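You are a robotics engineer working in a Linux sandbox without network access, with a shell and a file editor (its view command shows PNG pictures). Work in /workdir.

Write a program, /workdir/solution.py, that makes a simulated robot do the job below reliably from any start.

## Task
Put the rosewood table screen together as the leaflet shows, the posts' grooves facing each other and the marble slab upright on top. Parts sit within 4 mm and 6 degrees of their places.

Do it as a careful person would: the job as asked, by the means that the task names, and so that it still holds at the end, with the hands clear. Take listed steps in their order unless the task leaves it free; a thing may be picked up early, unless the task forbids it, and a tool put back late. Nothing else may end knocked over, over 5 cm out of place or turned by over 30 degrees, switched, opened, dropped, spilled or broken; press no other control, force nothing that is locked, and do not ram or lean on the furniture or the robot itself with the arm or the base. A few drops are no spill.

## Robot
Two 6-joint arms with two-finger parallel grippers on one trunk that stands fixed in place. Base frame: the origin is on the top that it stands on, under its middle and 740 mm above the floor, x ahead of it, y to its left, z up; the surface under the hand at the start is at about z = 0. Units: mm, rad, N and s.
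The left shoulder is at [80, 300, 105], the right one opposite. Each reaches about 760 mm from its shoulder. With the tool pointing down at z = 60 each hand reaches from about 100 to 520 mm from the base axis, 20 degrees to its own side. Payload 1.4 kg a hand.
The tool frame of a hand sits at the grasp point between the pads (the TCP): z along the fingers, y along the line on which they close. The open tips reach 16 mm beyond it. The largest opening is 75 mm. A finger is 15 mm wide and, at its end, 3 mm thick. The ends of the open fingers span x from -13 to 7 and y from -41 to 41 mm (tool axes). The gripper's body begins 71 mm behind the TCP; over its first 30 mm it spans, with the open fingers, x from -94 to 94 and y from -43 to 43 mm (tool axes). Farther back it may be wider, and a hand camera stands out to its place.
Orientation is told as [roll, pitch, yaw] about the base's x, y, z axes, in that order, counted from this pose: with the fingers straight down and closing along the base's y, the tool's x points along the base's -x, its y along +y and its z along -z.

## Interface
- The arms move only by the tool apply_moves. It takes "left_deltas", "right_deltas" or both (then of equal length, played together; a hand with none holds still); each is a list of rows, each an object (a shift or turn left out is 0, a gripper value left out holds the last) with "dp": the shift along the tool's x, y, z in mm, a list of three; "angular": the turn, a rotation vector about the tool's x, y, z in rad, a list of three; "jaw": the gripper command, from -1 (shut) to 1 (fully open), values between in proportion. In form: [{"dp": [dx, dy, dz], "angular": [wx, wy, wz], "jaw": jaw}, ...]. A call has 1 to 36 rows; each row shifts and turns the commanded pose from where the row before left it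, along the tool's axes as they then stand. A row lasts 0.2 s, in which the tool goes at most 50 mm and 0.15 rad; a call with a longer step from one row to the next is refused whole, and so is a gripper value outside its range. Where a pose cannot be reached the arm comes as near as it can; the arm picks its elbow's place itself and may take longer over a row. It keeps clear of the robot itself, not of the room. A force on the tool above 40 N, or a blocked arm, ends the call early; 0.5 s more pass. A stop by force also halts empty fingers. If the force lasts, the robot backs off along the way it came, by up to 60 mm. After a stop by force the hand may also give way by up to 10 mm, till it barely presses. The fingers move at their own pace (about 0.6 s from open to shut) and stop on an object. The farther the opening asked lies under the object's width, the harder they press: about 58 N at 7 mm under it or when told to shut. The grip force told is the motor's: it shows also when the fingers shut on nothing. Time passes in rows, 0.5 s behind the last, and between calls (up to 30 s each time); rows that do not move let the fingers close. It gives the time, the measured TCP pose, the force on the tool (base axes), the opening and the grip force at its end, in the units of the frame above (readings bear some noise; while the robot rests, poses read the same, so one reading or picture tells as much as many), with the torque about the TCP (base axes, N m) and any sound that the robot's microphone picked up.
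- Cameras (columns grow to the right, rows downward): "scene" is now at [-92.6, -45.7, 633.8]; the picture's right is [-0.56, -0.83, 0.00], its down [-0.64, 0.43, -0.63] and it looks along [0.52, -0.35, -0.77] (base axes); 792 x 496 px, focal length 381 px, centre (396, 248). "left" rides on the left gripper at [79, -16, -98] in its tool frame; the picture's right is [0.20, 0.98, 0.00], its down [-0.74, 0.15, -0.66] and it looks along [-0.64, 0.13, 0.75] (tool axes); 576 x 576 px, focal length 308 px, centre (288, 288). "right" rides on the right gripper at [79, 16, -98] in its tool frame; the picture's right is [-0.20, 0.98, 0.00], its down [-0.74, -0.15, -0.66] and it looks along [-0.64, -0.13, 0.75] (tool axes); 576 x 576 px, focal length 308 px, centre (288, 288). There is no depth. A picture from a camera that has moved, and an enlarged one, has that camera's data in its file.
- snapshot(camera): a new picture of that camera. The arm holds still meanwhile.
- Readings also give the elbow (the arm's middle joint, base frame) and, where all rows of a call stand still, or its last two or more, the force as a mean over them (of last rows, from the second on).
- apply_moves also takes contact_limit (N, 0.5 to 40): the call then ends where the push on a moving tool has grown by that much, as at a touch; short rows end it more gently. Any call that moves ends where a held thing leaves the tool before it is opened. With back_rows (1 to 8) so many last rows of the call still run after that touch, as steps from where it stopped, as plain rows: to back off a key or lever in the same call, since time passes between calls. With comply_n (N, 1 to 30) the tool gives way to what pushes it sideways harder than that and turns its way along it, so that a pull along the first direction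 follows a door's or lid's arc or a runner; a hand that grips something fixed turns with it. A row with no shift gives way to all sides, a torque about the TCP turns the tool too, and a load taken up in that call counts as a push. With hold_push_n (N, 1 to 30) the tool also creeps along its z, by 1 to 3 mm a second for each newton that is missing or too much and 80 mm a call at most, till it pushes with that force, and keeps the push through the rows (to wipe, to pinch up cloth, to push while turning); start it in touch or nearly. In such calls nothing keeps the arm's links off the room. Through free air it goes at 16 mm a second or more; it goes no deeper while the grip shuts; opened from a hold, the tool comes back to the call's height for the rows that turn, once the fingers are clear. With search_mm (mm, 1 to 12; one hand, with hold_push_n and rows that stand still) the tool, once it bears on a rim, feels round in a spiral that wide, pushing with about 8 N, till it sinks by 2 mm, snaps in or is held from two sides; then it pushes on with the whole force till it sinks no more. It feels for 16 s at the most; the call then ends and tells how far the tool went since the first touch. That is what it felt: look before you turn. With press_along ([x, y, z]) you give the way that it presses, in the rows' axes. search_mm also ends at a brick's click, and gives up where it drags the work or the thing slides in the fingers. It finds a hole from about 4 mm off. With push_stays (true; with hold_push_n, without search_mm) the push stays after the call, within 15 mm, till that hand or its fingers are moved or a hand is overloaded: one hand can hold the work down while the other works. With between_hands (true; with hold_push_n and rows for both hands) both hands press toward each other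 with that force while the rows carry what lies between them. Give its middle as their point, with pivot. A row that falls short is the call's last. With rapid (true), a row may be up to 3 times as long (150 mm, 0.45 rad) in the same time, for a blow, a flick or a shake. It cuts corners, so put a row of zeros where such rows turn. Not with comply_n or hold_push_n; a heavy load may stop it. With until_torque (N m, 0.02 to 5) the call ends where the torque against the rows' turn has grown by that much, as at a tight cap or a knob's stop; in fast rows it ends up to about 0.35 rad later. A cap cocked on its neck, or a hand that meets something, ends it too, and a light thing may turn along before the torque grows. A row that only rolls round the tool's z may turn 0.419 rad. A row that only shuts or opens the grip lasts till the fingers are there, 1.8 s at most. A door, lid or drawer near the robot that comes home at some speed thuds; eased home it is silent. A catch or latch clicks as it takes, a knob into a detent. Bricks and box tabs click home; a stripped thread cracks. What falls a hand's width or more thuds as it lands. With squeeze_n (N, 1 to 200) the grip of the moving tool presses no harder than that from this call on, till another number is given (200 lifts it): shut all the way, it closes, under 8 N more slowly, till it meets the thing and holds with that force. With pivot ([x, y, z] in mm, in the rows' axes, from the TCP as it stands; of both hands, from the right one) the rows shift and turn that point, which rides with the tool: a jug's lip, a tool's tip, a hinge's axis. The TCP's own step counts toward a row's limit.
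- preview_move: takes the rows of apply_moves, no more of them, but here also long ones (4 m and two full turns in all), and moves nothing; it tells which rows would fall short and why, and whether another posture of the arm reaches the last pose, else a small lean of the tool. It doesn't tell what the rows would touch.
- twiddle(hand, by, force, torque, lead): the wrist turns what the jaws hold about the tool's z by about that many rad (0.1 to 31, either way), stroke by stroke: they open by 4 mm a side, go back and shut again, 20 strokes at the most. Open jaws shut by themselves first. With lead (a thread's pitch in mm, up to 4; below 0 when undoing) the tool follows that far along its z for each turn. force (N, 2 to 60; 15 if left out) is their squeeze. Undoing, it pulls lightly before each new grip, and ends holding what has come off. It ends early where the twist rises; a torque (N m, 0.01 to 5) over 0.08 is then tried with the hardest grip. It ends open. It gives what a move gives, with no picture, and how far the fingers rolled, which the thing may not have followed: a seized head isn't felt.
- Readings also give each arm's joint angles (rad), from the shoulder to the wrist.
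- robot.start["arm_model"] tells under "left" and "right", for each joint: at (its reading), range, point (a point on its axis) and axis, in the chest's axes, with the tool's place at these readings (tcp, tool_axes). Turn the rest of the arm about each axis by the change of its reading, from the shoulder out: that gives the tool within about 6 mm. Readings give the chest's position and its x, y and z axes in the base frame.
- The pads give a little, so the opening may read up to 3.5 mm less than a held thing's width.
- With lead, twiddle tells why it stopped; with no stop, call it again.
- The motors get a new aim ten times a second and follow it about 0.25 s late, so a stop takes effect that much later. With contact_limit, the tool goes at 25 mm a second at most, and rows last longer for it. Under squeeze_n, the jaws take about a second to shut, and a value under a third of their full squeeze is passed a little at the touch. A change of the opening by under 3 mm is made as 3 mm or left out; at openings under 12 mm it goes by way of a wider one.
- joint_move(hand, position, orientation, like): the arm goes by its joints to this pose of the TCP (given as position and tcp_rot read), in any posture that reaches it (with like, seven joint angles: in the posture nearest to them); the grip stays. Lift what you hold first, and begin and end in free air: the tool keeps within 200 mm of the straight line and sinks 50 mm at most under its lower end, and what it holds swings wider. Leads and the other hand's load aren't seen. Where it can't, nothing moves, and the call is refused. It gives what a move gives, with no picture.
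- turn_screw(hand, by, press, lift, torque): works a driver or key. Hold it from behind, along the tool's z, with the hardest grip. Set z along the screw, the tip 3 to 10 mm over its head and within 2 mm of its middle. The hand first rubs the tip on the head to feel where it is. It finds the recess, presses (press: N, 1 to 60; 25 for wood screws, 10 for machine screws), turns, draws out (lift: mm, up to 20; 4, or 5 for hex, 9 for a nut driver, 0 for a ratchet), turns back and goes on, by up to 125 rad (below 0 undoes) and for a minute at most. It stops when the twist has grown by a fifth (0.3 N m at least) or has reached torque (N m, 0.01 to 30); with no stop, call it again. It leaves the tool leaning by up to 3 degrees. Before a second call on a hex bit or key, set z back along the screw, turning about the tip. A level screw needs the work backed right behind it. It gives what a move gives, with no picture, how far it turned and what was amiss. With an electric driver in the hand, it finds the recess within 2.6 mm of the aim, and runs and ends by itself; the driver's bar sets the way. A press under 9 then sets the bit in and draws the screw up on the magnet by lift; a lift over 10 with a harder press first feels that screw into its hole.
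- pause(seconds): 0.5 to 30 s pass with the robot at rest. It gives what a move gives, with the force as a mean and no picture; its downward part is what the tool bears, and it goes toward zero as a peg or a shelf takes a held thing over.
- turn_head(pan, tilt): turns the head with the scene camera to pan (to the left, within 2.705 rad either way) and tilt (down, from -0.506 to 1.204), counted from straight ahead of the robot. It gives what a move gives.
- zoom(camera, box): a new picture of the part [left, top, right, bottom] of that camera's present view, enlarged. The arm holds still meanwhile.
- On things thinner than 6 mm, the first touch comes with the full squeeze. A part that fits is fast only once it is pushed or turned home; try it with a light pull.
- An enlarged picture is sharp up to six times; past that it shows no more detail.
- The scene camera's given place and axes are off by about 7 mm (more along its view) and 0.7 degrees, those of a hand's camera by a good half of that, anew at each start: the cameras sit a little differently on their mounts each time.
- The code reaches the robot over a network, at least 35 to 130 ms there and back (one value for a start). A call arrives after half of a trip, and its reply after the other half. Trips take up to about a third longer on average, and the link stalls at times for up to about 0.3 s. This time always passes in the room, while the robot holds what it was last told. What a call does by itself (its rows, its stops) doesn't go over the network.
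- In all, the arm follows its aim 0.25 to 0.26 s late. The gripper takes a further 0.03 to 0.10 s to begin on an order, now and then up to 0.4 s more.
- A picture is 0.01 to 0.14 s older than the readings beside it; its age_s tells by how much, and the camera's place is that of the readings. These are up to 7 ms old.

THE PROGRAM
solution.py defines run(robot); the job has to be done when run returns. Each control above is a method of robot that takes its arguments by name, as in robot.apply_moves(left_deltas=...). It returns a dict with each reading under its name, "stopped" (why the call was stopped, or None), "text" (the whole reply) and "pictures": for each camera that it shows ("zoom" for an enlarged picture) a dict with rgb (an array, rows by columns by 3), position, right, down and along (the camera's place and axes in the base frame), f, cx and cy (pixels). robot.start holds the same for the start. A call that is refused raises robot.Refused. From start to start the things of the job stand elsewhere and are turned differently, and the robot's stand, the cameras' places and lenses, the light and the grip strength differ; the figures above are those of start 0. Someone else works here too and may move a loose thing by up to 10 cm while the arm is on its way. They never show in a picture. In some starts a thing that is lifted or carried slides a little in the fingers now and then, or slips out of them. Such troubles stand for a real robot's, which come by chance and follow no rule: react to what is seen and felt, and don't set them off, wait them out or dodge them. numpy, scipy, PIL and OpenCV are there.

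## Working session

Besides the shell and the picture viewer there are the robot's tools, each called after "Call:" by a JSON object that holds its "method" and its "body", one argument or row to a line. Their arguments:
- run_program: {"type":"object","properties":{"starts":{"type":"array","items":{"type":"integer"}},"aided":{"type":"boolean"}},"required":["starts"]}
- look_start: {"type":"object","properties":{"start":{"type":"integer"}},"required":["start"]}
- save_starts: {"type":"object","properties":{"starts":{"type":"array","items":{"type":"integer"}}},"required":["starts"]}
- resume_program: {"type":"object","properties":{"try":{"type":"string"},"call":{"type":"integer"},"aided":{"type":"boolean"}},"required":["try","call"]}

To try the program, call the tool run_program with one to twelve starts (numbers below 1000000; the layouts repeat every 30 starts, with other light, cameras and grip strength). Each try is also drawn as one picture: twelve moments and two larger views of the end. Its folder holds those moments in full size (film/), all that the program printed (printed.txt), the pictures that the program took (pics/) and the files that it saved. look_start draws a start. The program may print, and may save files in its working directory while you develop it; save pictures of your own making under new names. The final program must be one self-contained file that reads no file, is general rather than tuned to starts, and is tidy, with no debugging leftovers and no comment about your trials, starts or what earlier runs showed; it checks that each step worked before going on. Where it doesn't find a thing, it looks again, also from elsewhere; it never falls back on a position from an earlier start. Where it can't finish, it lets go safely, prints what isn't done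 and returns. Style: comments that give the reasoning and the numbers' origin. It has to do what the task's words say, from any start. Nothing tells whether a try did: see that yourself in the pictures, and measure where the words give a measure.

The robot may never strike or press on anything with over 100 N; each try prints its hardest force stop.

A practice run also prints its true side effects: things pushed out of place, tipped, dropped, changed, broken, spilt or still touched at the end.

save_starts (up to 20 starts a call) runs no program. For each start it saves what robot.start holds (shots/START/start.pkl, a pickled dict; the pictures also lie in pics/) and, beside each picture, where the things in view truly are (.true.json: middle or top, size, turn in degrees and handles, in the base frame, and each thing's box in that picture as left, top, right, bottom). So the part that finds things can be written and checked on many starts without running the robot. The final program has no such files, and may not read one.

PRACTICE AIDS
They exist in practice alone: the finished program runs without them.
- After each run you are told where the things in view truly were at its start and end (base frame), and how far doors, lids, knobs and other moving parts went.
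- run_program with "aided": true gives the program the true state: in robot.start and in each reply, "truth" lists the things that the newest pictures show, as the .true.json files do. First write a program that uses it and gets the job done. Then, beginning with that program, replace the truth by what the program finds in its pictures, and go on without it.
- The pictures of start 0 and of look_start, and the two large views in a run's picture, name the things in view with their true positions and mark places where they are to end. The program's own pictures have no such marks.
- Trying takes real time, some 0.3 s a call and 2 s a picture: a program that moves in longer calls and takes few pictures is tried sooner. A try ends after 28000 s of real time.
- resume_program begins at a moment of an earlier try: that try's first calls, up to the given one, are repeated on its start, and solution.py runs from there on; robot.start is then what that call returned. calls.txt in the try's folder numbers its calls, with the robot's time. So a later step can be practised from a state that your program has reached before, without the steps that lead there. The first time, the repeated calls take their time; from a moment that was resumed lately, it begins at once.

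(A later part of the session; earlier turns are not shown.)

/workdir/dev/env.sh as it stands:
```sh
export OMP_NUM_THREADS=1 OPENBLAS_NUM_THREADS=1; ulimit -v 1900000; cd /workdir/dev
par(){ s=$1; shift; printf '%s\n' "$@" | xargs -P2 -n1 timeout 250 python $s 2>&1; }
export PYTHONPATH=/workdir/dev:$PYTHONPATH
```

Call:
{"method": "resume_program", "body": {
  "try": "061_start170",
  "call": 540
}}

```text
start 170: the program ran to its end; ended at 1293 s after 184 calls; force stops 0; side effects: screen slab is still touched; picture: runs/071_start170/film.png
truly, at the start (base frame, mm): screen stand middle [357.0, -204.0, 14.0], turned 91.0 degrees; grooved post middle [162.0, -416.0, 9.0], turned 76.0 degrees; grooved post middle [250.0, -424.0, 9.0], turned 67.0 degrees; carved bracket middle [310.0, 91.0, 46.0], turned 169.0 degrees; carved bracket middle [302.0, 52.0, 46.0], turned 169.0 degrees; carved bracket middle [295.0, 12.0, 46.0], turned 169.0 degrees; carved bracket middle [287.0, -27.0, 46.0], turned 169.0 degrees; carved panel middle [345.0, 23.0, 25.0], turned -101.0 degrees; cross rail middle [414.0, -426.0, 8.0], turned -99.0 degrees; marble slab middle [391.0, 14.0, 89.0], turned -101.0 degrees; small block middle [378.0, 275.0, 11.0], turned 10.0 degrees; large cap block middle [413.0, 360.0, 18.0], turned -82.0 degrees; small block middle [388.0, 210.0, 11.0], turned -76.0 degrees; small block middle [306.0, 307.0, 11.0], turned -87.0 degrees; small block middle [306.0, 239.0, 11.0], turned -99.0 degrees; small block middle [306.0, 375.0, 11.0], turned -6.0 degrees
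truly, at the end (base frame, mm): screen stand middle [323.0, -201.0, 14.0], turned -13.0 degrees; grooved post middle [247.0, -183.0, 82.0], turned -13.0 degrees; grooved post middle [399.0, -218.0, 82.0], turned 167.0 degrees; carved bracket middle [406.0, -190.0, 53.0], turned 77.0 degrees; carved bracket middle [254.0, -155.0, 53.0], turned 77.0 degrees; carved bracket middle [240.0, -212.0, 53.0], turned -103.0 degrees; carved panel middle [323.0, -201.0, 47.0], turned 167.0 degrees; cross rail middle [323.0, -201.0, 74.0], turned -13.0 degrees; marble slab middle [320.0, -197.0, 250.0], turned 167.0 degrees; slotted holder middle [342.0, 24.0, 11.0], turned -101.0 degrees; small block middle [388.0, 210.0, 11.0], turned -76.0 degrees; leaflet middle [573.0, -216.0, 133.0], turned -90.0 degrees; small block middle [306.0, 239.0, 11.0], turned -99.0 degrees; small block middle [238.0, 239.0, 11.0], turned -102.0 degrees; small block middle [378.0, 275.0, 11.0], turned 10.0 degrees; small block middle [306.0, 307.0, 11.0], turned -87.0 degrees
(0, 0, 0) ok^.. ok.. ok.. ok..
(1.5, 0, 0) ok.. ok..
(-1.5, 0, 0) ok.. ok..
(0, 1.5, 0) ok.. ok.^^^.
(0, -1.5, 0) ok.. ok..
(0, 0, 0.8) ok.. ok.^.
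(0, 0, -0.8) ok.. ok..
EXC SystemError('done')
sbr
end calls 724 pics 61 real 1498s sim 1293s
```

```bash
/workdir/dev/xl 170
```

```text
(-1.5, 0, 0) ok.. gap [0.4 2.4] dy [1.6 -2.8] z [-20.1 -21.7] tops [75.7 74.1]
(-1.5, 0, 0) ok.. gap [0.9 1.6] dy [3.1 -2.7] z [-19.5 -19.2] tops [75.4 74.2]
(0, -1.5, 0) ok.. gap [1.2 0.2] dy [1.8 -2.3] z [-20. -21.1] tops [74.4 74. ]
(0, -1.5, 0) ok.. gap [0.9 0.6] dy [1.6 -2.7] z [-18.7 -19. ] tops [74.5 74. ]
(0, 0, -0.8) ok.. gap [2.9 0.5] dy [4.3 -0.6] z [-17.4 -17.4] tops [74.8 75.6]
(0, 0, -0.8) ok.. gap [2.9 -0. ] dy [2.9 -2.5] z [-19.2 -20.1] tops [74.8 75. ]
(0, 0, 0) ok^.. gap [1.2 0.8] dy [4.3 -1.3] z [-17. -17.8] tops [74.7 74.3]
(0, 0, 0) ok.. gap [0.2 1.6] dy [1.4 -2.5] z [-19.6 -20.4] tops [74.7 74.2]
(0, 0, 0) ok.. gap [1.9 -0. ] dy [2.4 -2. ] z [-21. -21.5] tops [74.7 74.1]
(0, 0, 0) ok.. gap [2.6 0.2] dy [1.1 -1.3] z [-17.5 -16.7] tops [74.7 75.1]
(0, 0, 0.8) ok.. gap [2.3 0.4] dy [2.1 -1.4] z [-18.6 -18. ] tops [74.3 75.4]
(0, 0, 0.8) ok.^. gap [1.1 1.5] dy [2. 2.1] z [-18.5 -18. ] tops [74.5 75.1]
(0, 1.5, 0) ok.. gap [3.1 0.5] dy [3.5 -0.2] z [-18.1 -18.2] tops [74.9 75.7]
(0, 1.5, 0) ok.^^^. gap [0.9 1.3] dy [2.7 -2.8] z [-18.8 -19.5] tops [75.1 74. ]
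(1.5, 0, 0) ok.. gap [4.3 0.4] dy [3.9 -1.4] z [-17.5 -17.3] tops [74.6 77. ]
(1.5, 0, 0) ok.. gap [2.6 0.2] dy [3. -1.5] z [-17.4 -17.6] tops [74.9 74.9]
fit 3 c546 r slab True-MOVED 0.79/0.92/0.95 sh0.26 f 308 [0.2 0. -0.4 0.2 0.6 -0.1]
fit 41 c618 r slab True-MOVED 0.72/0.86/0.88 sh0.35 f 373 [2.1 0.1 0.7 0. -0.6 -0. ]
```

```bash
cd /workdir/dev; . ./env.sh; ls; wc -l ../src/*.py; diff -r src_bak17 ../src | head -400
```

```text
b1.py
b2.py
bars.py
build.py
c1.py
c10.py
c2.py
c3.py
c4.py
c5.py
c6.py
c7.py
c8.py
c9.py
cmp.py
core.py
d1.py
d2.py
d3.py
d4.py
d5.py
d6.py
d7.py
dbg.py
dbgl.py
dbgx.py
e1.py
e10.py
e11.py
e12.py
e13.py
e14.py
e15.py
e16.py
e17.py
e18.py
e19.py
e2.py
e20.py
e21.py
e22.py
e23.py
e24.py
e25.py
e3.py
e4.py
e5.py
e6.py
e7.py
e7b.py
e7c.py
e8.py
e9.py
ed.py
env.sh
f1.py
f2.py
f3.py
f4.py
g1.py
gd.py
gfit.py
hold.pkl
k0.py
kin0.py
lay.py
lg
m0.py
m1.py
o1.py
o2.py
off.py
ov.py
pl.py
rp.py
rubs.py
so.py
solution_clean_062.py
sp.py
src_bak1
src_bak10
src_bak11
src_bak12
src_bak13
src_bak14
src_bak15
src_bak16
src_bak17
src_bak2
src_bak3
src_bak4
src_bak5
src_bak6
src_bak7
src_bak8
src_bak9
st.py
sv.py
sweep8.pkl
t1.py
t10.py
t11.py
t12.py
t13.py
t14.py
t15.py
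t16.py
t17.py
t18.py
t19.py
t2.py
t20.py
t21.py
t22.py
t23.py
t24.py
t3.py
t4.py
t5.out
t5.py
t6.py
t7.py
t8.py
t9.py
tops.py
tr.py
u.py
v0.py
v1.py
v2.py
v3.py
v4.py
v5.py
x1.py
x2.py
x3.py
x4.py
x5.py
x_fric.py
x_stiff.py
xdrop.py
xl
xlean.py
xslab.py
   237 ../src/a_geometry.py
   139 ../src/b_parts.py
   149 ../src/c_body.py
   192 ../src/d_belief.py
   385 ../src/e_vision.py
   125 ../src/f_grasps.py
   619 ../src/g_plan.py
   178 ../src/h_arm.py
   398 ../src/i_eyes.py
   615 ../src/j_job.py
  3037 total
diff -r src_bak17/a_geometry.py ../src/a_geometry.py
67a68,72
> def about(point, motion):
>     """Pose of a twist about a point."""
>     return shift(*point) @ twist(motion) @ shift(*-point)
> 
> 
diff -r src_bak17/g_plan.py ../src/g_plan.py
214,215c214,216
<     def space(self, side, bodies):
<         """The space for this arm, or for a thing on the table (side None)."""
---
>     def space(self, side, bodies, parked=True):
>         """The space for this arm, with the other parked or where it is; or for a thing on the table (side None)."""
>         postures = self.parked if parked else self.belief.joints
217c218
<                    for piece in self.belief.linkage(other).bodies(self.parked[other], WIDEST)]
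---
>                    for piece in self.belief.linkage(other).bodies(postures[other], WIDEST)]
diff -r src_bak17/j_job.py ../src/j_job.py
6a7
> TOUCH = 0.2            # N; a chamfer takes as much, which would swing the slab's far end 1.5 mm out over its post
8,9c9,10
< # Where a part that has landed on a rim is tried, and how widely it is rubbed there: (x, y, radius).
< # A chamfer catches it from 1.5 mm off.  For a bar, x is the way that frees it from a post's top.
---
> # Where a peg that has landed on a rim is tried, and how widely it is rubbed there: (x, y, radius).
> # A chamfer catches it from 1.5 mm off.
12c13,14
< BAR_TRIES = ((0, 0, 3), (2, 0, 3), (2, 2.5, 3), (2, -2.5, 3), (4.5, 0, 4), (3, 5, 3), (3, -5, 3), (7, 0, 5), (10, 0, 5))
---
> # Rubbed on a post's top, a bar would only drag the post along, so it comes down anew: (off the post, across).
> BAR_TRIES = ((1, 0), (1, 2), (1, -2), (3, 0), (3, 2.5), (3, -2.5), (5.5, 0), (2, 4.5), (2, -4.5), (8, 0))
14,15c16,18
< # That leaves 2 mm either way before the shoulder lands on the post or the tenon misses the groove.
< SLANT, ASIDE = 3.5 * DEG, 1.1
---
> # With this gap to the groove's floor, it may be 2 mm off either way before the shoulder lands on the
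> # post, or the tenon only grazes the groove's lip and pushes the post aside.
> SLANT, END_GAP = 3.5 * DEG, 1.6
26,28c29,32
< # point may be left above its goal, and the (shift, sways) to be tried if it is left higher.
< # A shift that has helped is kept, until a stage begins `afresh`.
< Stage = namedtuple('Stage', 'way point allowed tries afresh', defaults=[False])
---
> # point may be left above its goal, and the (step, sways) to be tried if it is left higher; these are
> # twists about the point, and with no sways the way is gone again.  The arm is braced for a `touch`.
> # A step that has helped is kept, until a stage begins `afresh`.
> Stage = namedtuple('Stage', 'way point allowed tries touch afresh', defaults=[0.0, False])
259c263
<         angles, middle = np.linspace(0, 3 * np.pi, 16), shift(*here[:3] @ [*point, 1])
---
>         angles = np.linspace(0, 3 * np.pi, 16)
262c266
<         arm.line([middle @ twist(motion) @ inverse(middle) @ here for motion in motions], CREEP, PUSH, point)
---
>         arm.line([about(here[:3] @ [*point, 1], motion) @ here for motion in motions], CREEP, PUSH, point)
270c274
<         for way, point, allowed, tries, afresh in stages:
---
>         for way, point, allowed, tries, touch, afresh in stages:
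272c276
<             arm.line(aside @ way)
---
>             arm.line(aside @ way, CREEP, touch, point)
280,281c284,289
<                     aside, give = shift(*step) @ first, GIVE
<                     self.rub(arm, aside @ way[-1], point, step.any(), sways)
---
>                     aside = about(way[-1][:3] @ [*point, 1], step) @ first
>                     if sways is None:
>                         arm.line(aside @ way, CREEP, touch, point)
>                     else:
>                         give = GIVE
>                         self.rub(arm, aside @ way[-1], point, step.any(), sways)
289c297
<         hand, (lengthwise, across, _) = goal @ inverse(held), goal[:3, :3].T
---
>         hand = goal @ inverse(held)
291d298
<         over, none = shift(z=depth + HOVER) @ hand, np.zeros(3)
297a305
>         lengthwise, across, _, roll, pitch, yaw = np.kron(np.eye(2), goal[:3, :3].T)    # twists in the part's axes
302c310
<             return over, [mouth, *descent(hand, foot, depth - 5.5, tries[:3])]
---
>             return shift(z=depth + HOVER) @ hand, [mouth, *descent(hand, foot, depth - 5.5, tries[:3])]
308,312c316,322
<         aside, rise = near * (ASIDE + max(GROOVE_X - abs(span[0]) / 2, 0)), TENON_X * SLANT
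<         # The farther the end hangs below the hand, the less well it is known; missing the groove is the lesser harm.
<         wide = aside + near * 0.7 * DEG * inverse(held)[2, 3]
<         over, first, home, second = (mouths @ shift(x, 0, z) @ turn(Y, near * SLANT) @ inverse(held) for x, z in (
<             (-wide, rise + HOVER), (-wide, rise - 5), (aside, rise - 5), (aside, -rise - 5)))
---
>         aside, rise = END_GAP + TENON_X - abs(span[0]) / 2, TENON_X * SLANT
>         over, first, home, second = (
>             mouths @ shift(near * x, 0, z) @ turn(Y, near * SLANT) @ inverse(held) for x, z in (
>                 (-aside, rise + HOVER), (-aside, rise - 5), (max(aside, 0), rise - 5), (max(aside, 0), -rise - 5)))
>         # The second end moves across only by turning about the first.  The slab is held by its top,
>         # and turns a little between the pads at each landing; soon a new look serves better than a try.
>         tries = BAR_TRIES[:4 if name == 'slab' else None]
314,315c324,326
<                         [(y * across - x * end * lengthwise, np.outer([0, radius, 0], [*across, *none]))
<                          for x, y, radius in BAR_TRIES]) for way, end in (([first], near), ([home, second], -near))]
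---
>                         [(y * sideways - x * end * lengthwise, None) for x, y in tries], TOUCH)
>                   for way, end, sideways in (([over, first], near, across),
>                                              ([home, second], -near, across - near * yaw / (2 * TENON_X)))]
317,321c328,332
<         rocks = [(none, size * np.array([[*across, *none], [*none, *across * DEG], [*none, *lengthwise * DEG / 2]]))
<                  for size in (2.0, 3.0, 4.0)]
<         # An end that has missed its groove just pushes the post aside; swept across, it snaps in.
<         sweep = np.linspace(0, 2 * np.pi, 13)
<         stages.append(Stage(mouths @ shift(0, 3.5 * np.sin(sweep), -9 - 1.5 * sweep) @ inverse(held), foot, 5.0, rocks))
---
>         rocks = [(np.zeros(6), size * np.array([across, pitch * DEG, roll * DEG / 2])) for size in (2.0, 3.0, 4.0)]
>         # An end that has missed its groove just pushes the post aside; swung across, it snaps in.
>         swings = np.interp(np.arange(33), [0, 6, 18, 28, 32], [0, 4, -4, 1.5, 0]) / TENON_X
>         swung = mouths @ shift(z=np.linspace(-9, -18, 33)) @ turn(Z, swings)
>         stages.append(Stage(swung @ inverse(held), foot, 5.0, rocks))
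348c359
<     def broadside(self, side):
---
>     def broadside(self, space):
349a361
>         side = space.arm.side
355d366
<         space = self.space(side)
382c393
<         if side := self.peek(map(self.broadside, sorted(self.practised))):
---
>         if side := self.peek([self.broadside(self.space(side)) for side in sorted(self.practised)]):
386a398,412
>     def witness(self, side, names):
>         """Look with the resting hand's camera at the frame and at what the working hand holds over it."""
>         things = {name: self.belief.pose(name) for name in self.belief.things()}
>         arm, space, skin = self.arms[side], self.room.space(side, bodies_of(things), False), hand_skin(side, WIDEST)
>         _, postures, merits = self.broadside(space)
>         for q in postures[np.argsort(-merits)[:20]]:
>             if corners := space.route(arm.joints(), q, skin, 35.0):
>                 try:
>                     arm.swing(corners)
>                     if self.eyes.look(side, ['stand'])['stand']:
>                         self.eyes.look(side, ['stand', *names])
>                 finally:
>                     arm.travel(space, self.room.parked[side], skin, (35.0, ROOMY, 6.0))
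>                 return
> 
412a439,440
>         if name == 'slab' and posts:    # it hides its foot from the one camera, and the hand does from the other
>             self.witness(SIDES[1 - SIDES.index(side)], [*posts, name])
442c470
<         for spot in (target, target, source):
---
>         for spot in [target] * (5 if move.name == 'slab' else 2) + [source]:
```

```bash
cd /workdir/dev; cp -r ../src src_bak18; cat ../src/j_job.py
```

```text
# ---------------------------------------------------------------------------------------------
# The job
# ---------------------------------------------------------------------------------------------

PRACTICE_VIEWS = 6
PUSH = 2.5             # N; enough to overcome the joints' friction and slide down a chamfer
TOUCH = 0.2            # N; a chamfer takes as much, which would swing the slab's far end 1.5 mm out over its post
GIVE = 1.5             # mm by which the arm then reads lower, though the part has not moved
# Where a peg that has landed on a rim is tried, and how widely it is rubbed there: (x, y, radius).
# A chamfer catches it from 1.5 mm off.
PEG_TRIES = ((0, 0, 1.6), (0, 0, 2.4), (0, 0, 3.2), (-3.5, 0, 2.4), (1.5, 3.5, 2.4), (1.5, -3.5, 2.4),
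             (-2.5, 4.5, 2.4), (-2.5, -4.5, 2.4), (4.5, 0, 2.4), (-6.5, 0, 2.4))
# Rubbed on a post's top, a bar would only drag the post along, so it comes down anew: (off the post, across).
BAR_TRIES = ((1, 0), (1, 2), (1, -2), (3, 0), (3, 2.5), (3, -2.5), (5.5, 0), (2, 4.5), (2, -4.5), (8, 0))
# A bar has under 1 mm of play lengthwise, so it goes in one end first: slanted, and moved aside.
# With this gap to the groove's floor, it may be 2 mm off either way before the shoulder lands on the
# post, or the tenon only grazes the groove's lip and pushes the post aside.
SLANT, END_GAP = 3.5 * DEG, 1.6
SPLAYED = 6.0          # mm between the posts' tops; a tenon beside its groove adds 9 or more
LEAN = spread([0.15, 0.15, 0.05], np.array([0.7, 0.7, 1.2]))    # of a post in its mortise
# Of the 4 mm and 6 degrees that the task allows, the rest is for the error of measuring.
SEATED, TRUE, SQUARE = 3.5, 2.5, 4.5 * DEG    # the slab is set true twice before less will do
MOST_STEPS, MOST_TROUBLES = 45, 12

# A place for a part: its pose in the parent's frame, how far above that it is let go, and the
# ways from there into free air for the laden hand and for the open one.
Spot = namedtuple('Spot', 'parent pose drop laden_way open_way')
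# A stretch of the way down: poses of the hand, the leading point in the tool frame, how far that
# point may be left above its goal, and the (step, sways) to be tried if it is left higher; these are
# twists about the point, and with no sways the way is gone again.  The arm is braced for a `touch`.
# A step that has helped is kept, until a stage begins `afresh`.
Stage = namedtuple('Stage', 'way point allowed tries touch afresh', defaults=[0.0, False])


class Job:
    def __init__(self, robot):
        self.robot, self.belief = robot, Belief()
        self.arms = {side: Arm(robot, self.belief, side) for side in SIDES}
        self.eyes = Eyes(robot, self.belief, self.arms)
        self.room = self.working = None
        self.practised, self.failed = set(), []
        self.steps = self.stand_moves = self.truings = self.troubles = 0

    # ----- Getting about

    def space(self, side):
        return self.room.space(side, bodies_of(self.belief.scene()))

    def skin(self, side):
        """The hand as it is now, with what it holds."""
        held = [apply(self.belief.local[name], shape_of(name).skin) for name in self.belief.family(side)[1:]]
        return np.vstack([hand_skin(side, round(self.arms[side].opening())), *held])

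    def go(self, side, q):
        for _ in range(3):
            if self.arms[side].travel(self.space(side), q, self.skin(side), (ROOMY, 12.0, 6.0)):
                return
            self.arms[side].rear()
        raise Trouble(f'the {side} arm finds no free way')

    def use(self, side):
        """Only one arm is out at a time."""
        if self.working not in (None, side):
            self.go(self.working, self.room.parked[self.working])
        self.working = side

    def wake(self):
        """Draw both arms in, out of the head camera's way."""
        parked, reach = {}, []
        for side, arm in self.arms.items():
            start = arm.joints()
            parked[side] = np.r_[start[0], PARKED[1:]]
            reach += [apply(pose, body.corners) for q in (start, parked[side])
                      for body, pose in NOMINAL[side].bodies(q, WIDEST)]
            # Up first: the hand may start right behind the slab.
            arm.swing([start - [0, 0.3, 0, 0, 0, 0], parked[side]])
            self.eyes.mount(side)
        self.room = Room(self.belief, parked, np.vstack(reach))

    def withdraw(self):
        """From wherever the working arm is: set down what it holds, back out and draw it in."""
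        if self.working is None:
            return
        side, belief = self.working, self.belief
        arm = self.arms[side]
        for name in belief.family(side)[1:]:
            if arm.opening() > 3.0:
                self.set_down(arm)
            self.eyes.forget(name)
        belief.load[side] = NO_LOAD
        if arm.squeezing:
            arm.set_opening(min(arm.opening() + 12, WIDEST))
        self.back_out(arm)
        self.use(None)

    def set_down(self, arm):
        """Lower the hand until it or its load meets something: straight down, or else by the shoulder."""
        space, skin, drops = self.space(arm.side), self.skin(arm.side), np.arange(0, 400, 2.0)
        plumb = space.arm.joints(shift(z=-drops) @ arm.pose(), planning=False)
        for way in (plumb, arm.joints() + np.outer(drops / 400, [0, 1, 0, 0, 0, 0])):
            way = way[np.logical_and.accumulate(slack(way) > 0)]
            free = space.clear(apply(space.arm.tool(way), skin), 0.5)
            if not free.all():
                return arm.follow(way[:free.argmin() + 1:2])

    def back_out(self, arm):
        space, skin = self.space(arm.side), self.skin(arm.side)
        for _ in range(4):
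            if space.clear(apply(arm.pose(), skin), ROOMY):
                return
            way = space.way_out(arm.pose(), skin)
            if way is not None:
                return arm.line(along(way, arm.pose()), 5.0)
            arm.rear()

    # ----- Finding things

    def take_stock(self):
        """Check what is known and find what is missing: with the head's camera, then with a hand's."""
        self.eyes.review()
        self.eyes.survey()
        if 'stand' in self.belief.parent or 'holder' in self.belief.parent:
            self.room.widen(self.belief.scene())
            self.look_round()
        if lacking := self.eyes.lacking():
            if self.troubles % 2:
                self.eyes.forget_loose_parts()
            raise Trouble(f"not found: {', '.join(lacking)}")
        if 'panel' in self.eyes.on_table():
            self.eyes.ground_panel()
        self.room.widen(self.belief.scene())
        self.use(None)
        for side, arm in self.arms.items():
            if (q := self.room.farther_out(side)) is not self.room.parked[side]:
                self.room.parked[side] = q
                arm.swing([q])
        if self.top_bar():
            self.inspect()

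    def look_round(self):
        """Look into the head camera's blind spots, beginning where a thing was last, or near the others."""
        table = np.mgrid[0:600:30, -630:631:30, 5:6].reshape(3, -1).T.astype(float)
        table = table[inside(self.room.limits, table)]
        known = self.belief.pose('stand' if 'stand' in self.belief.parent else 'holder')[:3, 3]
        worth = 0.1 + self.eyes.hidden(table)
        for looks in range(7):
            if not self.eyes.lacking():
                return
            last = self.eyes.last_seen.get(kind_of(self.eyes.lacking()[0]))
            middle, reach = (known, 200) if last is None or looks > 2 else (last, 70)
            near, options = np.exp(-np.linalg.norm(table - middle, axis=1) / reach), []
            for side in SIDES:
                q = self.free_postures(side)
                options.append((side, q, self.eyes.in_sight(side, q, table) @ (near * worth)))
            if side := self.peek(options):
                worth[self.eyes.in_sight(side, self.arms[side].joints()[None], table)[0]] *= 0.25

    def free_postures(self, side):
        """Random postures with the hand pointing down and so clear that the arm's errors do not matter."""
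        random, space, found = np.random.default_rng(self.troubles), self.space(side), []
        for _ in range(15):
            q = random.uniform(JOINT_LOW + 0.2, JOINT_HIGH - 0.2, (10000, 6))
            tools = NOMINAL[side].tool(q)
            q = q[(tools[:, 2, 2] < -0.4) & (np.abs(tools[:, 2, 3] - 180) < 80)
                  & (np.abs(NOMINAL[side].joints(tools) - q).max(1) < 1e-6)]
            found.append(q[space.fits(q, hand_skin(side, WIDEST)[::9], 45.0)])
        return np.vstack(found)

    def peek(self, options):
        """Look from the best posture that can be got to, of (side, postures, merits); tells the side."""
        for side, postures, merits in sorted(options, key=lambda option: -option[2].max(initial=-np.inf)):
            self.use(side)
            space, skin = self.space(side), hand_skin(side, WIDEST)
            if any(self.arms[side].travel(space, q, skin, (35.0, ROOMY)) for q in postures[np.argsort(-merits)[:20]]):
                self.eyes.glance(side)
                return side
        return None

    def practise(self, side):
        """Look at the stand or the holder from very different postures, to learn the arm's errors."""
        q = self.free_postures(side)
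        marks = np.array([self.belief.pose(name)[:3, 3] + 20 * UP for name in ('stand', 'holder')])
        q = q[self.eyes.in_sight(side, q, marks).any(1)]
        chosen = [WORKING_POSTURE]
        for _ in range(min(PRACTICE_VIEWS, len(q))):
            chosen.append(q[np.min([np.linalg.norm(q - other, axis=1) for other in chosen], 0).argmax()])
        del chosen[0]
        while chosen:
            here = self.arms[side].joints()
            nearest = chosen.pop(np.argmin([np.linalg.norm(here - other) for other in chosen]))
            self.peek([(side, q, -np.linalg.norm(q - nearest, axis=1))])
        self.practised.add(side)

    def must_see(self, side, names, extras=()):
        """Look with the hand's camera; what is not there, nor for the head's camera, is lost."""
        seen = self.eyes.look(side, [*extras, *names])
        for name in names:
            if seen[name] is False or seen[name] is None and self.belief.parent[name] is None:
                if not self.eyes.look('scene', [name])[name] and seen[name] is False:
                    if self.belief.parent[name] != side:
                        self.eyes.refute(name)
                    raise Trouble(f'the {name} is not where it was')

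    # ----- Handling

    def grip(self, move, spot):
        name, side, grasp = move[:3]
        arm, belief = self.arms[side], self.belief
        names = [spot.parent, name] if spot.parent else [name]
        if name == 'panel':
            belief.relabel(name, min(PANEL_TURNS, key=lambda turned: gap(belief.local[name] @ turned, spot.pose)[1]))
        # Of a thin part that lies flat the fingers get only the upper edge, unless they touch the table.
        flat = kind_of(name) in TOPPLING and abs(belief.pose(name)[2, Y]) > 0.7
        on_part, way = inverse(belief.pose(name)) @ shift(z=-TIP_CLEAR * flat) @ move.hand, spot.open_way

        def hand(back=0.0):
            return shift(*back * unit(way[0])) @ belief.pose(name) @ on_part

        arm.set_opening(grasp.opening)
        self.go(side, arm.joints_for(along(way, hand())[-1]))
        self.must_see(side, names)
        arm.line([*along(way, hand())[-2::-1], hand(22.0)], 10.0)
        self.must_see(side, names)
        arm.settle(hand(RUN_UP), way[0], 1.2)
        arm.line(hand())
        if np.linalg.norm(arm.miss(hand())) > 2.0:
            arm.learn(hand())
            arm.line(hand())
            if np.linalg.norm(arm.miss(hand())) > 6.0:
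                raise Trouble(f'the hand does not get to the {name}')
        arm.set_opening(0.0)
        if not holds(arm, grasp):
            if belief.parent[name] is None and arm.opening() < 3.0:
                self.eyes.refute(name)
            raise Trouble(f'the grip on the {name} is {arm.opening():.0f} mm wide')
        belief.hand_over(name, side, grasp.pose)

    def lift(self, move, spot):
        """Take the held part straight up out of the spot, and on into free air."""
        name, side = move[:2]
        arm, belief = self.arms[side], self.belief
        belief.load[side] = WEIGHTS[kind_of(name)], belief.local[name][:3] @ [*shape_of(name).centre, 1]
        entry = entry_of(name, belief.pose(spot.parent) @ spot.pose, spot.parent == 'stand')
        start, way = arm.pose(), belief.pose(name)[:3, Z] if spot.parent == 'holder' else UP    # it may lean there
        lifted = shift(*way * (max(entry[2, 3] - belief.pose(name)[2, 3], 0) + 3)) @ start
        arm.line([start, lifted])
        if spot.parent == 'stand' and any(self.eyes.has_risen(camera, 'stand') for camera in (side, 'scene')):
            arm.line(start)
            self.let_go(move, spot)
            raise Trouble(f'the {name} sticks in the stand')
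        arm.line(along(spot.laden_way, lifted), 8.0)
        self.must_see(side, [name])

    def rub(self, arm, hand, point, hop, sways):
        """Rub a part that has stopped short, with a light push straight down.

        The `sways` are three twists about the point, in the base's axes; the first two go round
        in an ellipse.  Friction would hold the part back, so it gets to a new place by a `hop`.
        """
        here = shift(z=-arm.miss(hand, point)[2]) @ hand
        if hop:
            arm.line([shift(z=6) @ arm.pose(), shift(z=6) @ here, here])
        angles = np.linspace(0, 3 * np.pi, 16)
        ease = np.minimum(1, np.minimum(angles, angles[::-1]) / 1.5)
        motions = (ease * [np.cos(angles), np.sin(angles), np.sin(angles * 5 / 3)]).T @ sways
        arm.line([about(here[:3] @ [*point, 1], motion) @ here for motion in motions], CREEP, PUSH, point)
        # The soft wrist makes the push, which is weak and askew unless the joints before it keep their place.
        if abs(arm.miss(here, point)[2]) < 2:
            arm.learn(here, 0.7 * (np.arange(6) < 3))

    def lower(self, arm, stages):
        """Creep down through the stages, until the part stops short and no try helps."""
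        aside = np.eye(4)
        for way, point, allowed, tries, touch, afresh in stages:
            first = aside = np.eye(4) if afresh else aside
            arm.line(aside @ way, CREEP, touch, point)
            tries, least, give = list(tries), -arm.miss(aside @ way[-1], point)[2], 0.0
            while (short := give - arm.miss(aside @ way[-1], point)[2]) > allowed:
                if short < least - 2:    # it has begun to sink
                    least = short
                    arm.line(aside @ way[-1])
                elif tries:
                    step, sways = tries.pop(0)
                    aside = about(way[-1][:3] @ [*point, 1], step) @ first
                    if sways is None:
                        arm.line(aside @ way, CREEP, touch, point)
< truncated lines 287-320 >
...The slab is held by its top,
        # and turns a little between the pads at each landing; soon a new look serves better than a try.
        tries = BAR_TRIES[:4 if name == 'slab' else None]
        stages = [Stage(way, held[:3] @ [end * TENON_X, 0, 0, 1], 2.8,
                        [(y * sideways - x * end * lengthwise, None) for x, y in tries], TOUCH)
                  for way, end, sideways in (([over, first], near, across),
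                                             ([home, second], -near, across - near * yaw / (2 * TENON_X)))]
        # In the grooves it can only bind, like a drawer; then it is rocked.
        rocks = [(np.zeros(6), size * np.array([across, pitch * DEG, roll * DEG / 2])) for size in (2.0, 3.0, 4.0)]
        # An end that has missed its groove just pushes the post aside; swung across, it snaps in.
        swings = np.interp(np.arange(33), [0, 6, 18, 28, 32], [0, 4, -4, 1.5, 0]) / TENON_X
        swung = mouths @ shift(z=np.linspace(-9, -18, 33)) @ turn(Z, swings)
        stages.append(Stage(swung @ inverse(held), foot, 5.0, rocks))
        down = descent(shift(z=spot.drop) @ hand, foot, depth - 18 - spot.drop, rocks)
        return over, [*stages, down[0]._replace(afresh=True), *down[1:]]

    def posts(self):
        return [name for name in self.belief.family('stand') if kind_of(name) == 'post']

    def top_bar(self):
        """The bar that was put in last, in a list; an empty list if there is none."""
        return [name for name in BARS if self.belief.parent.get(name) == 'stand'][-1:]

    def post_tops(self):
        """The floors of the grooves at their mouths, in the stand's frame."""
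        return np.array([self.belief.local[post][:3] @ [POST_X - GROOVE_X, 0, POST_LENGTH, 1] for post in self.posts()])

    def splayed(self):
        return np.abs(self.post_tops()[:, X]).sum() > 2 * GROOVE_X + SPLAYED

    def unsettle(self, bars=()):
        """Whatever has touched the posts may have tipped or righted them, and shifted the bars."""
        for seat, name in self.progress()[0].items():
            if name in self.posts():
                self.belief.put(name, 'stand', SEATS[seat], LEAN)
            elif name in bars:
                pose = min(SEATS[seat] @ BOTH_WAYS, key=lambda pose: gap(pose, self.belief.local[name])[1])
                self.belief.put(name, 'stand', pose, self.eyes.freedoms(name)[0])

    def broadside(self, space):
        """Free postures from which a hand's camera sees the frame from its broad side, and their merits."""
        side = space.arm.side
        half, aside, down, roll = np.mgrid[0:181:180, -70:71:10, 20:61:10, 0:360:15].reshape(4, -1) * DEG
        far = np.array([[230], [280], [330]])
        # The frame is to fill the upper half of the picture, over the fingers.
        cameras = (self.belief.pose('stand') @ shift(z=95) @ turn(Z, half + aside) @ turn(X, -90 * DEG - down)
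                   @ turn(Z, roll) @ shift(z=-far) @ turn(X, -18 * DEG))
        q = space.arm.joints(cameras @ inverse(self.eyes.mounts[side])).reshape(-1, 6)
        good = space.fits(q, hand_skin(side, WIDEST)[::9], 35.0) & (slack(q) > 0.1)
        return side, q[good], (np.cos(aside) * np.cos(down) - np.abs(far - 290) / 1000).ravel()[good]

    def overhead(self, side, point):
        """Free postures from which a hand's camera sees a point; best steeply and from 200 mm."""
        q = self.free_postures(side)
        q = q[self.eyes.in_sight(side, q, point[None])[:, 0]]
        rays = (self.belief.linkage(side).tool(q) @ self.eyes.mounts[side])[:, :3, 3] - point
        return side, q, unit(rays)[:, Z] - np.abs(np.linalg.norm(rays, axis=1) - 200) / 300

    def prove_groove(self, name):
        """Find which way a standing post faces; with a hand's camera too, if the head's leaves doubt."""
        self.use(None)
        scores = self.eyes.notches('scene', name)
        if np.diff(np.sort(scores))[-1] < 0.3:
            top = self.belief.pose(name)[:3, 3] + POST_LENGTH * UP
            if side := self.peek([self.overhead(side, top) for side in sorted(self.practised)]):
                scores += self.eyes.notches(side, name)
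        self.belief.relabel(name, turn(Z, (scores + [0.1, 0, 0, 0]).argmax() * 90 * DEG))
        self.eyes.unproven.remove(name)

    def inspect(self):
        """Measure the posts and the top bar with a hand's camera too: the head may see them only end on."""
        names = [*self.posts(), *self.top_bar()]
        self.unsettle(names)
        if side := self.peek([self.broadside(self.space(side)) for side in sorted(self.practised)]):
            self.eyes.look(side, names)
        self.use(None)
        self.eyes.look('scene', ['stand', *names])

    def witness(self, side, names):
        """Look with the resting hand's camera at the frame and at what the working hand holds over it."""
        things = {name: self.belief.pose(name) for name in self.belief.things()}
        arm, space, skin = self.arms[side], self.room.space(side, bodies_of(things), False), hand_skin(side, WIDEST)
        _, postures, merits = self.broadside(space)
        for q in postures[np.argsort(-merits)[:20]]:
            if corners := space.route(arm.joints(), q, skin, 35.0):
                try:
                    arm.swing(corners)
                    if self.eyes.look(side, ['stand'])['stand']:
                        self.eyes.look(side, ['stand', *names])
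                finally:
                    arm.travel(space, self.room.parked[side], skin, (35.0, ROOMY, 6.0))
                return

    def put(self, move, spot):
        """Carry the held part to a spot and let it down; tells whether it went home."""
        name, side = move[:2]
        arm, belief = self.arms[side], self.belief
        names = [name, spot.parent] if spot.parent else [name]
        posts = self.posts() if spot.parent == 'stand' and kind_of(name) in BARS else []
        if posts:
            self.unsettle()
            self.eyes.look('scene', [*posts, 'stand'])

        def entry():
            pose = entry_of(name, belief.pose(spot.parent) @ spot.pose, spot.parent == 'stand')
            return pose @ inverse(belief.local[name])

        def line_up():
            over, stages = self.way_down(name, spot)
            arm.settle(over, UP, 1.0 if spot.parent else 2.0, stages[0].point)

        self.go(side, arm.joints_for(along(spot.laden_way, entry())[-1]))
        self.must_see(side, names, posts)
        arm.line([*along(spot.laden_way, entry())[-2::-1], shift(z=6) @ entry()], 8.0)
        if spot.parent or kind_of(name) in TOPPLING:
            self.must_see(side, names, posts)
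            line_up()
            # The hand's camera judges distance along its view poorly; the head's looks across it.
            self.eyes.look('scene', names)
        if name == 'slab' and posts:    # it hides its foot from the one camera, and the hand does from the other
            self.witness(SIDES[1 - SIDES.index(side)], [*posts, name])
        self.must_see(side, names, posts)
        line_up()
        self.lower(arm, self.way_down(name, spot)[1])
        # Once it is well in, it is let go even if it binds: it sinks by itself, or can be pressed later.
        height = (belief.pose(name) - belief.pose(spot.parent) @ spot.pose)[2, 3]
        return height < max(depth_of(name, spot) - (14.0 if posts else 7.5), 4.0)

    def let_go(self, move, spot):
        name, side, grasp = move[:3]
        arm, belief = self.arms[side], self.belief
        belief.load[side], end = NO_LOAD, arm.pose()
        arm.line(end)    # takes the push off
        belief.put(name, spot.parent, spot.pose, spread(0.2, 0.2))
        belief.loosen(name, 0.1 * self.eyes.freedoms(name)[0])
        arm.set_opening(grasp.opening)
        arm.line(shift(*20 * unit(spot.open_way[0])) @ end)
        arm.line(along(spot.open_way, end), 8.0)
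        self.must_see(side, [spot.parent, name] if spot.parent else [name])

    def is_in(self, name, spot):
        """Whether a held part is so far down in a spot that it can only be drawn straight out."""
        if spot.parent not in self.belief.parent:
            return False
        *aside, height = (self.belief.pose(name) - self.belief.pose(spot.parent) @ spot.pose)[:3, 3]
        return np.hypot(*aside) < 12 and height < depth_of(name, spot)

    def carry(self, move, source, target):
        """Take the held part to the target; if it will not go in, back to where it came from."""
        arm, at = self.arms[move.side], source
        for spot in [target] * (5 if move.name == 'slab' else 2) + [source]:
            try:
                if at:
                    self.lift(move, at)
                else:
                    self.back_out(arm)
                at = None
                if spot.parent in (None, *self.belief.parent):
                    at = spot
                    if self.put(move, spot):
                        break
                    print(f'The {move.name} does not go home.')
            except Trouble as trouble:
                if not holds(arm, move.grasp):
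                    raise
                print(f'Trouble: {trouble}.')
                at = at if at and self.is_in(move.name, at) else None
        else:
            raise Trouble(f'the {move.name} can be put nowhere')
        self.let_go(move, spot)
        if spot is source:
            raise Trouble(f'the {move.name} had to be put back')

    def true_up(self, move, target):
        """Slide the slab over its seat, which takes rail and posts along, and press it down."""
        self.truings += 1
        stages = self.way_down('slab', target)[1]
        self.arms[move.side].line(stages[-1].way)
        self.lower(self.arms[move.side], [stages[-1]._replace(tries=stages[2].tries)])
        self.let_go(move, target)

    def drag(self, move, target):
        """Slide the stand with its parts to the target."""
        arm, belief = self.arms[move.side], self.belief
        start = belief.pose('stand')
        way = np.concatenate([start[None], straight(start, target.pose, 20, 0.1)]) @ inverse(belief.local['stand'])
        try:
            arm.line(np.concatenate([shift(z=1) @ way, way[-1:]]), 6.0)
        finally:
            pose = belief.pose('stand')
            pose = shift(*pose[:2, 3]) @ turn(Z, np.arctan2(pose[1, 0], pose[0, 0]))
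            belief.put('stand', None, pose, on_table('stand', pose, 4, 3))
        self.let_go(move, target._replace(pose=pose))

    # ----- The whole

    def progress(self):
        """Which part stands in which seat, and which of these seats are done."""
        standing, filled, parts = {}, set(), self.belief.family('stand')[1:]
        for name in parts:
            pose, kind = self.belief.local[name], kind_of(name)
            seat = min((seat for seat in SEATS if kind_of(seat) == kind), key=lambda seat: gap(SEATS[seat], pose)[0])
            standing[seat] = name
            middle, near = shift(*shape_of(name).centre), TRUE if kind == 'slab' and self.truings < 2 else SEATED
            home = any(np.less(gap(SEATS[seat] @ symmetry @ middle, pose @ middle), (near, SQUARE)).all()
                       for symmetry in SYMMETRIES[kind])
            # A panel or rail that stands a little high is pressed down by the next bar.
            if name in self.top_bar():
                home = (home or name != 'slab' and pose[2, 3] < SEATS[seat][2, 3] + 12) and not self.splayed()
            elif kind != 'bracket' and self.top_bar():
                home = True    # the top bar cannot be home without them being so
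            if home:
                filled.add(seat)
        return standing, filled

    def undone(self):
        return [seat for seat in SEATS if seat not in self.progress()[1]]

    def step(self):
        """Plan the next move from what is believed now and make it; tells the seat that it was for."""
        for name in sorted(self.eyes.unproven.intersection(self.posts())):
            self.prove_groove(name)
        belief, (standing, filled) = self.belief, self.progress()
        self.steps += 1
        move = Planner(self.room, belief.scene(), standing, filled, self.failed).next_move(self.stand_moves < 4)
        if move is None:
            self.eyes.forget_loose_parts()
            raise Trouble('no way is found to go on')
        self.use(move.side)
        if move.side not in self.practised:
            return self.practise(move.side)
        origin, parent = belief.parent[move.name], 'stand' if move.seat else None
        source = Spot(origin, inverse(belief.pose(origin)) @ move.hand @ inverse(move.grasp.pose), 0, *move.ways[1::-1])
        target = Spot(parent, inverse(belief.pose(parent)) @ move.goal, move.drop, *move.ways[2:])
        self.stand_moves += move.name == 'stand'
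        # A grasp that has led to trouble costs more the next time, and so do those like it.
        self.failed.append((move.name, move.side, move.grasp))
        self.grip(move, source)
        if move.name == 'stand' and standing:
            self.drag(move, target)
        elif move.name == 'slab' and origin == 'stand' and not self.splayed():
            self.true_up(move, target)
        else:
            self.carry(move, source, target)
        self.failed.pop()
        return move.seat

    def work(self):
        """Step by step; after each bar and after any trouble, draw back and see how things stand."""
        while self.troubles < MOST_TROUBLES:
            try:
                self.withdraw()
                self.take_stock()
                if not self.undone() or self.steps >= MOST_STEPS:
                    return
                while self.undone() and not self.eyes.lacking() and self.steps < MOST_STEPS:
                    if self.step() in BARS:
                        break
            except (Trouble, self.robot.Refused) as trouble:
                self.troubles += 1
                print(f'Trouble: {trouble}.')


def along(way, pose):
    """The pose moved to each corner of a way."""
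    return shift(*way.T) @ pose


def depth_of(name, spot):
    """How far a part goes into a spot."""
    return {None: 0.0, 'holder': SLOT_DEPTH, 'stand': TRAVEL.get(kind_of(name))}[spot.parent]


def descent(hand, point, height, tries=()):
    """Stages from this height down to a pose of the hand, and a little beyond.

    The arm is so soft that an aim even a whole stage below a touch presses with under 10 N.
    """
    heights = np.linspace(height, -2.5, int(max(height + 2.5, 0) / 15) + 2)[1:]
    return [Stage([shift(z=z) @ hand], point, 5.0, tries) for z in heights]


def holds(arm, grasp):
    """The pads give by up to 3.5 mm."""
    return -3.5 < arm.opening() - grasp.width < 2.0


def run(robot):
    job = Job(robot)
    try:
        job.wake()
        job.work()
        job.withdraw()
    except Trouble as trouble:
        print(f'Trouble: {trouble}.')
    print(f"Not done: {', '.join(job.undone())}." if job.undone() else 'The screen is put together.')
```

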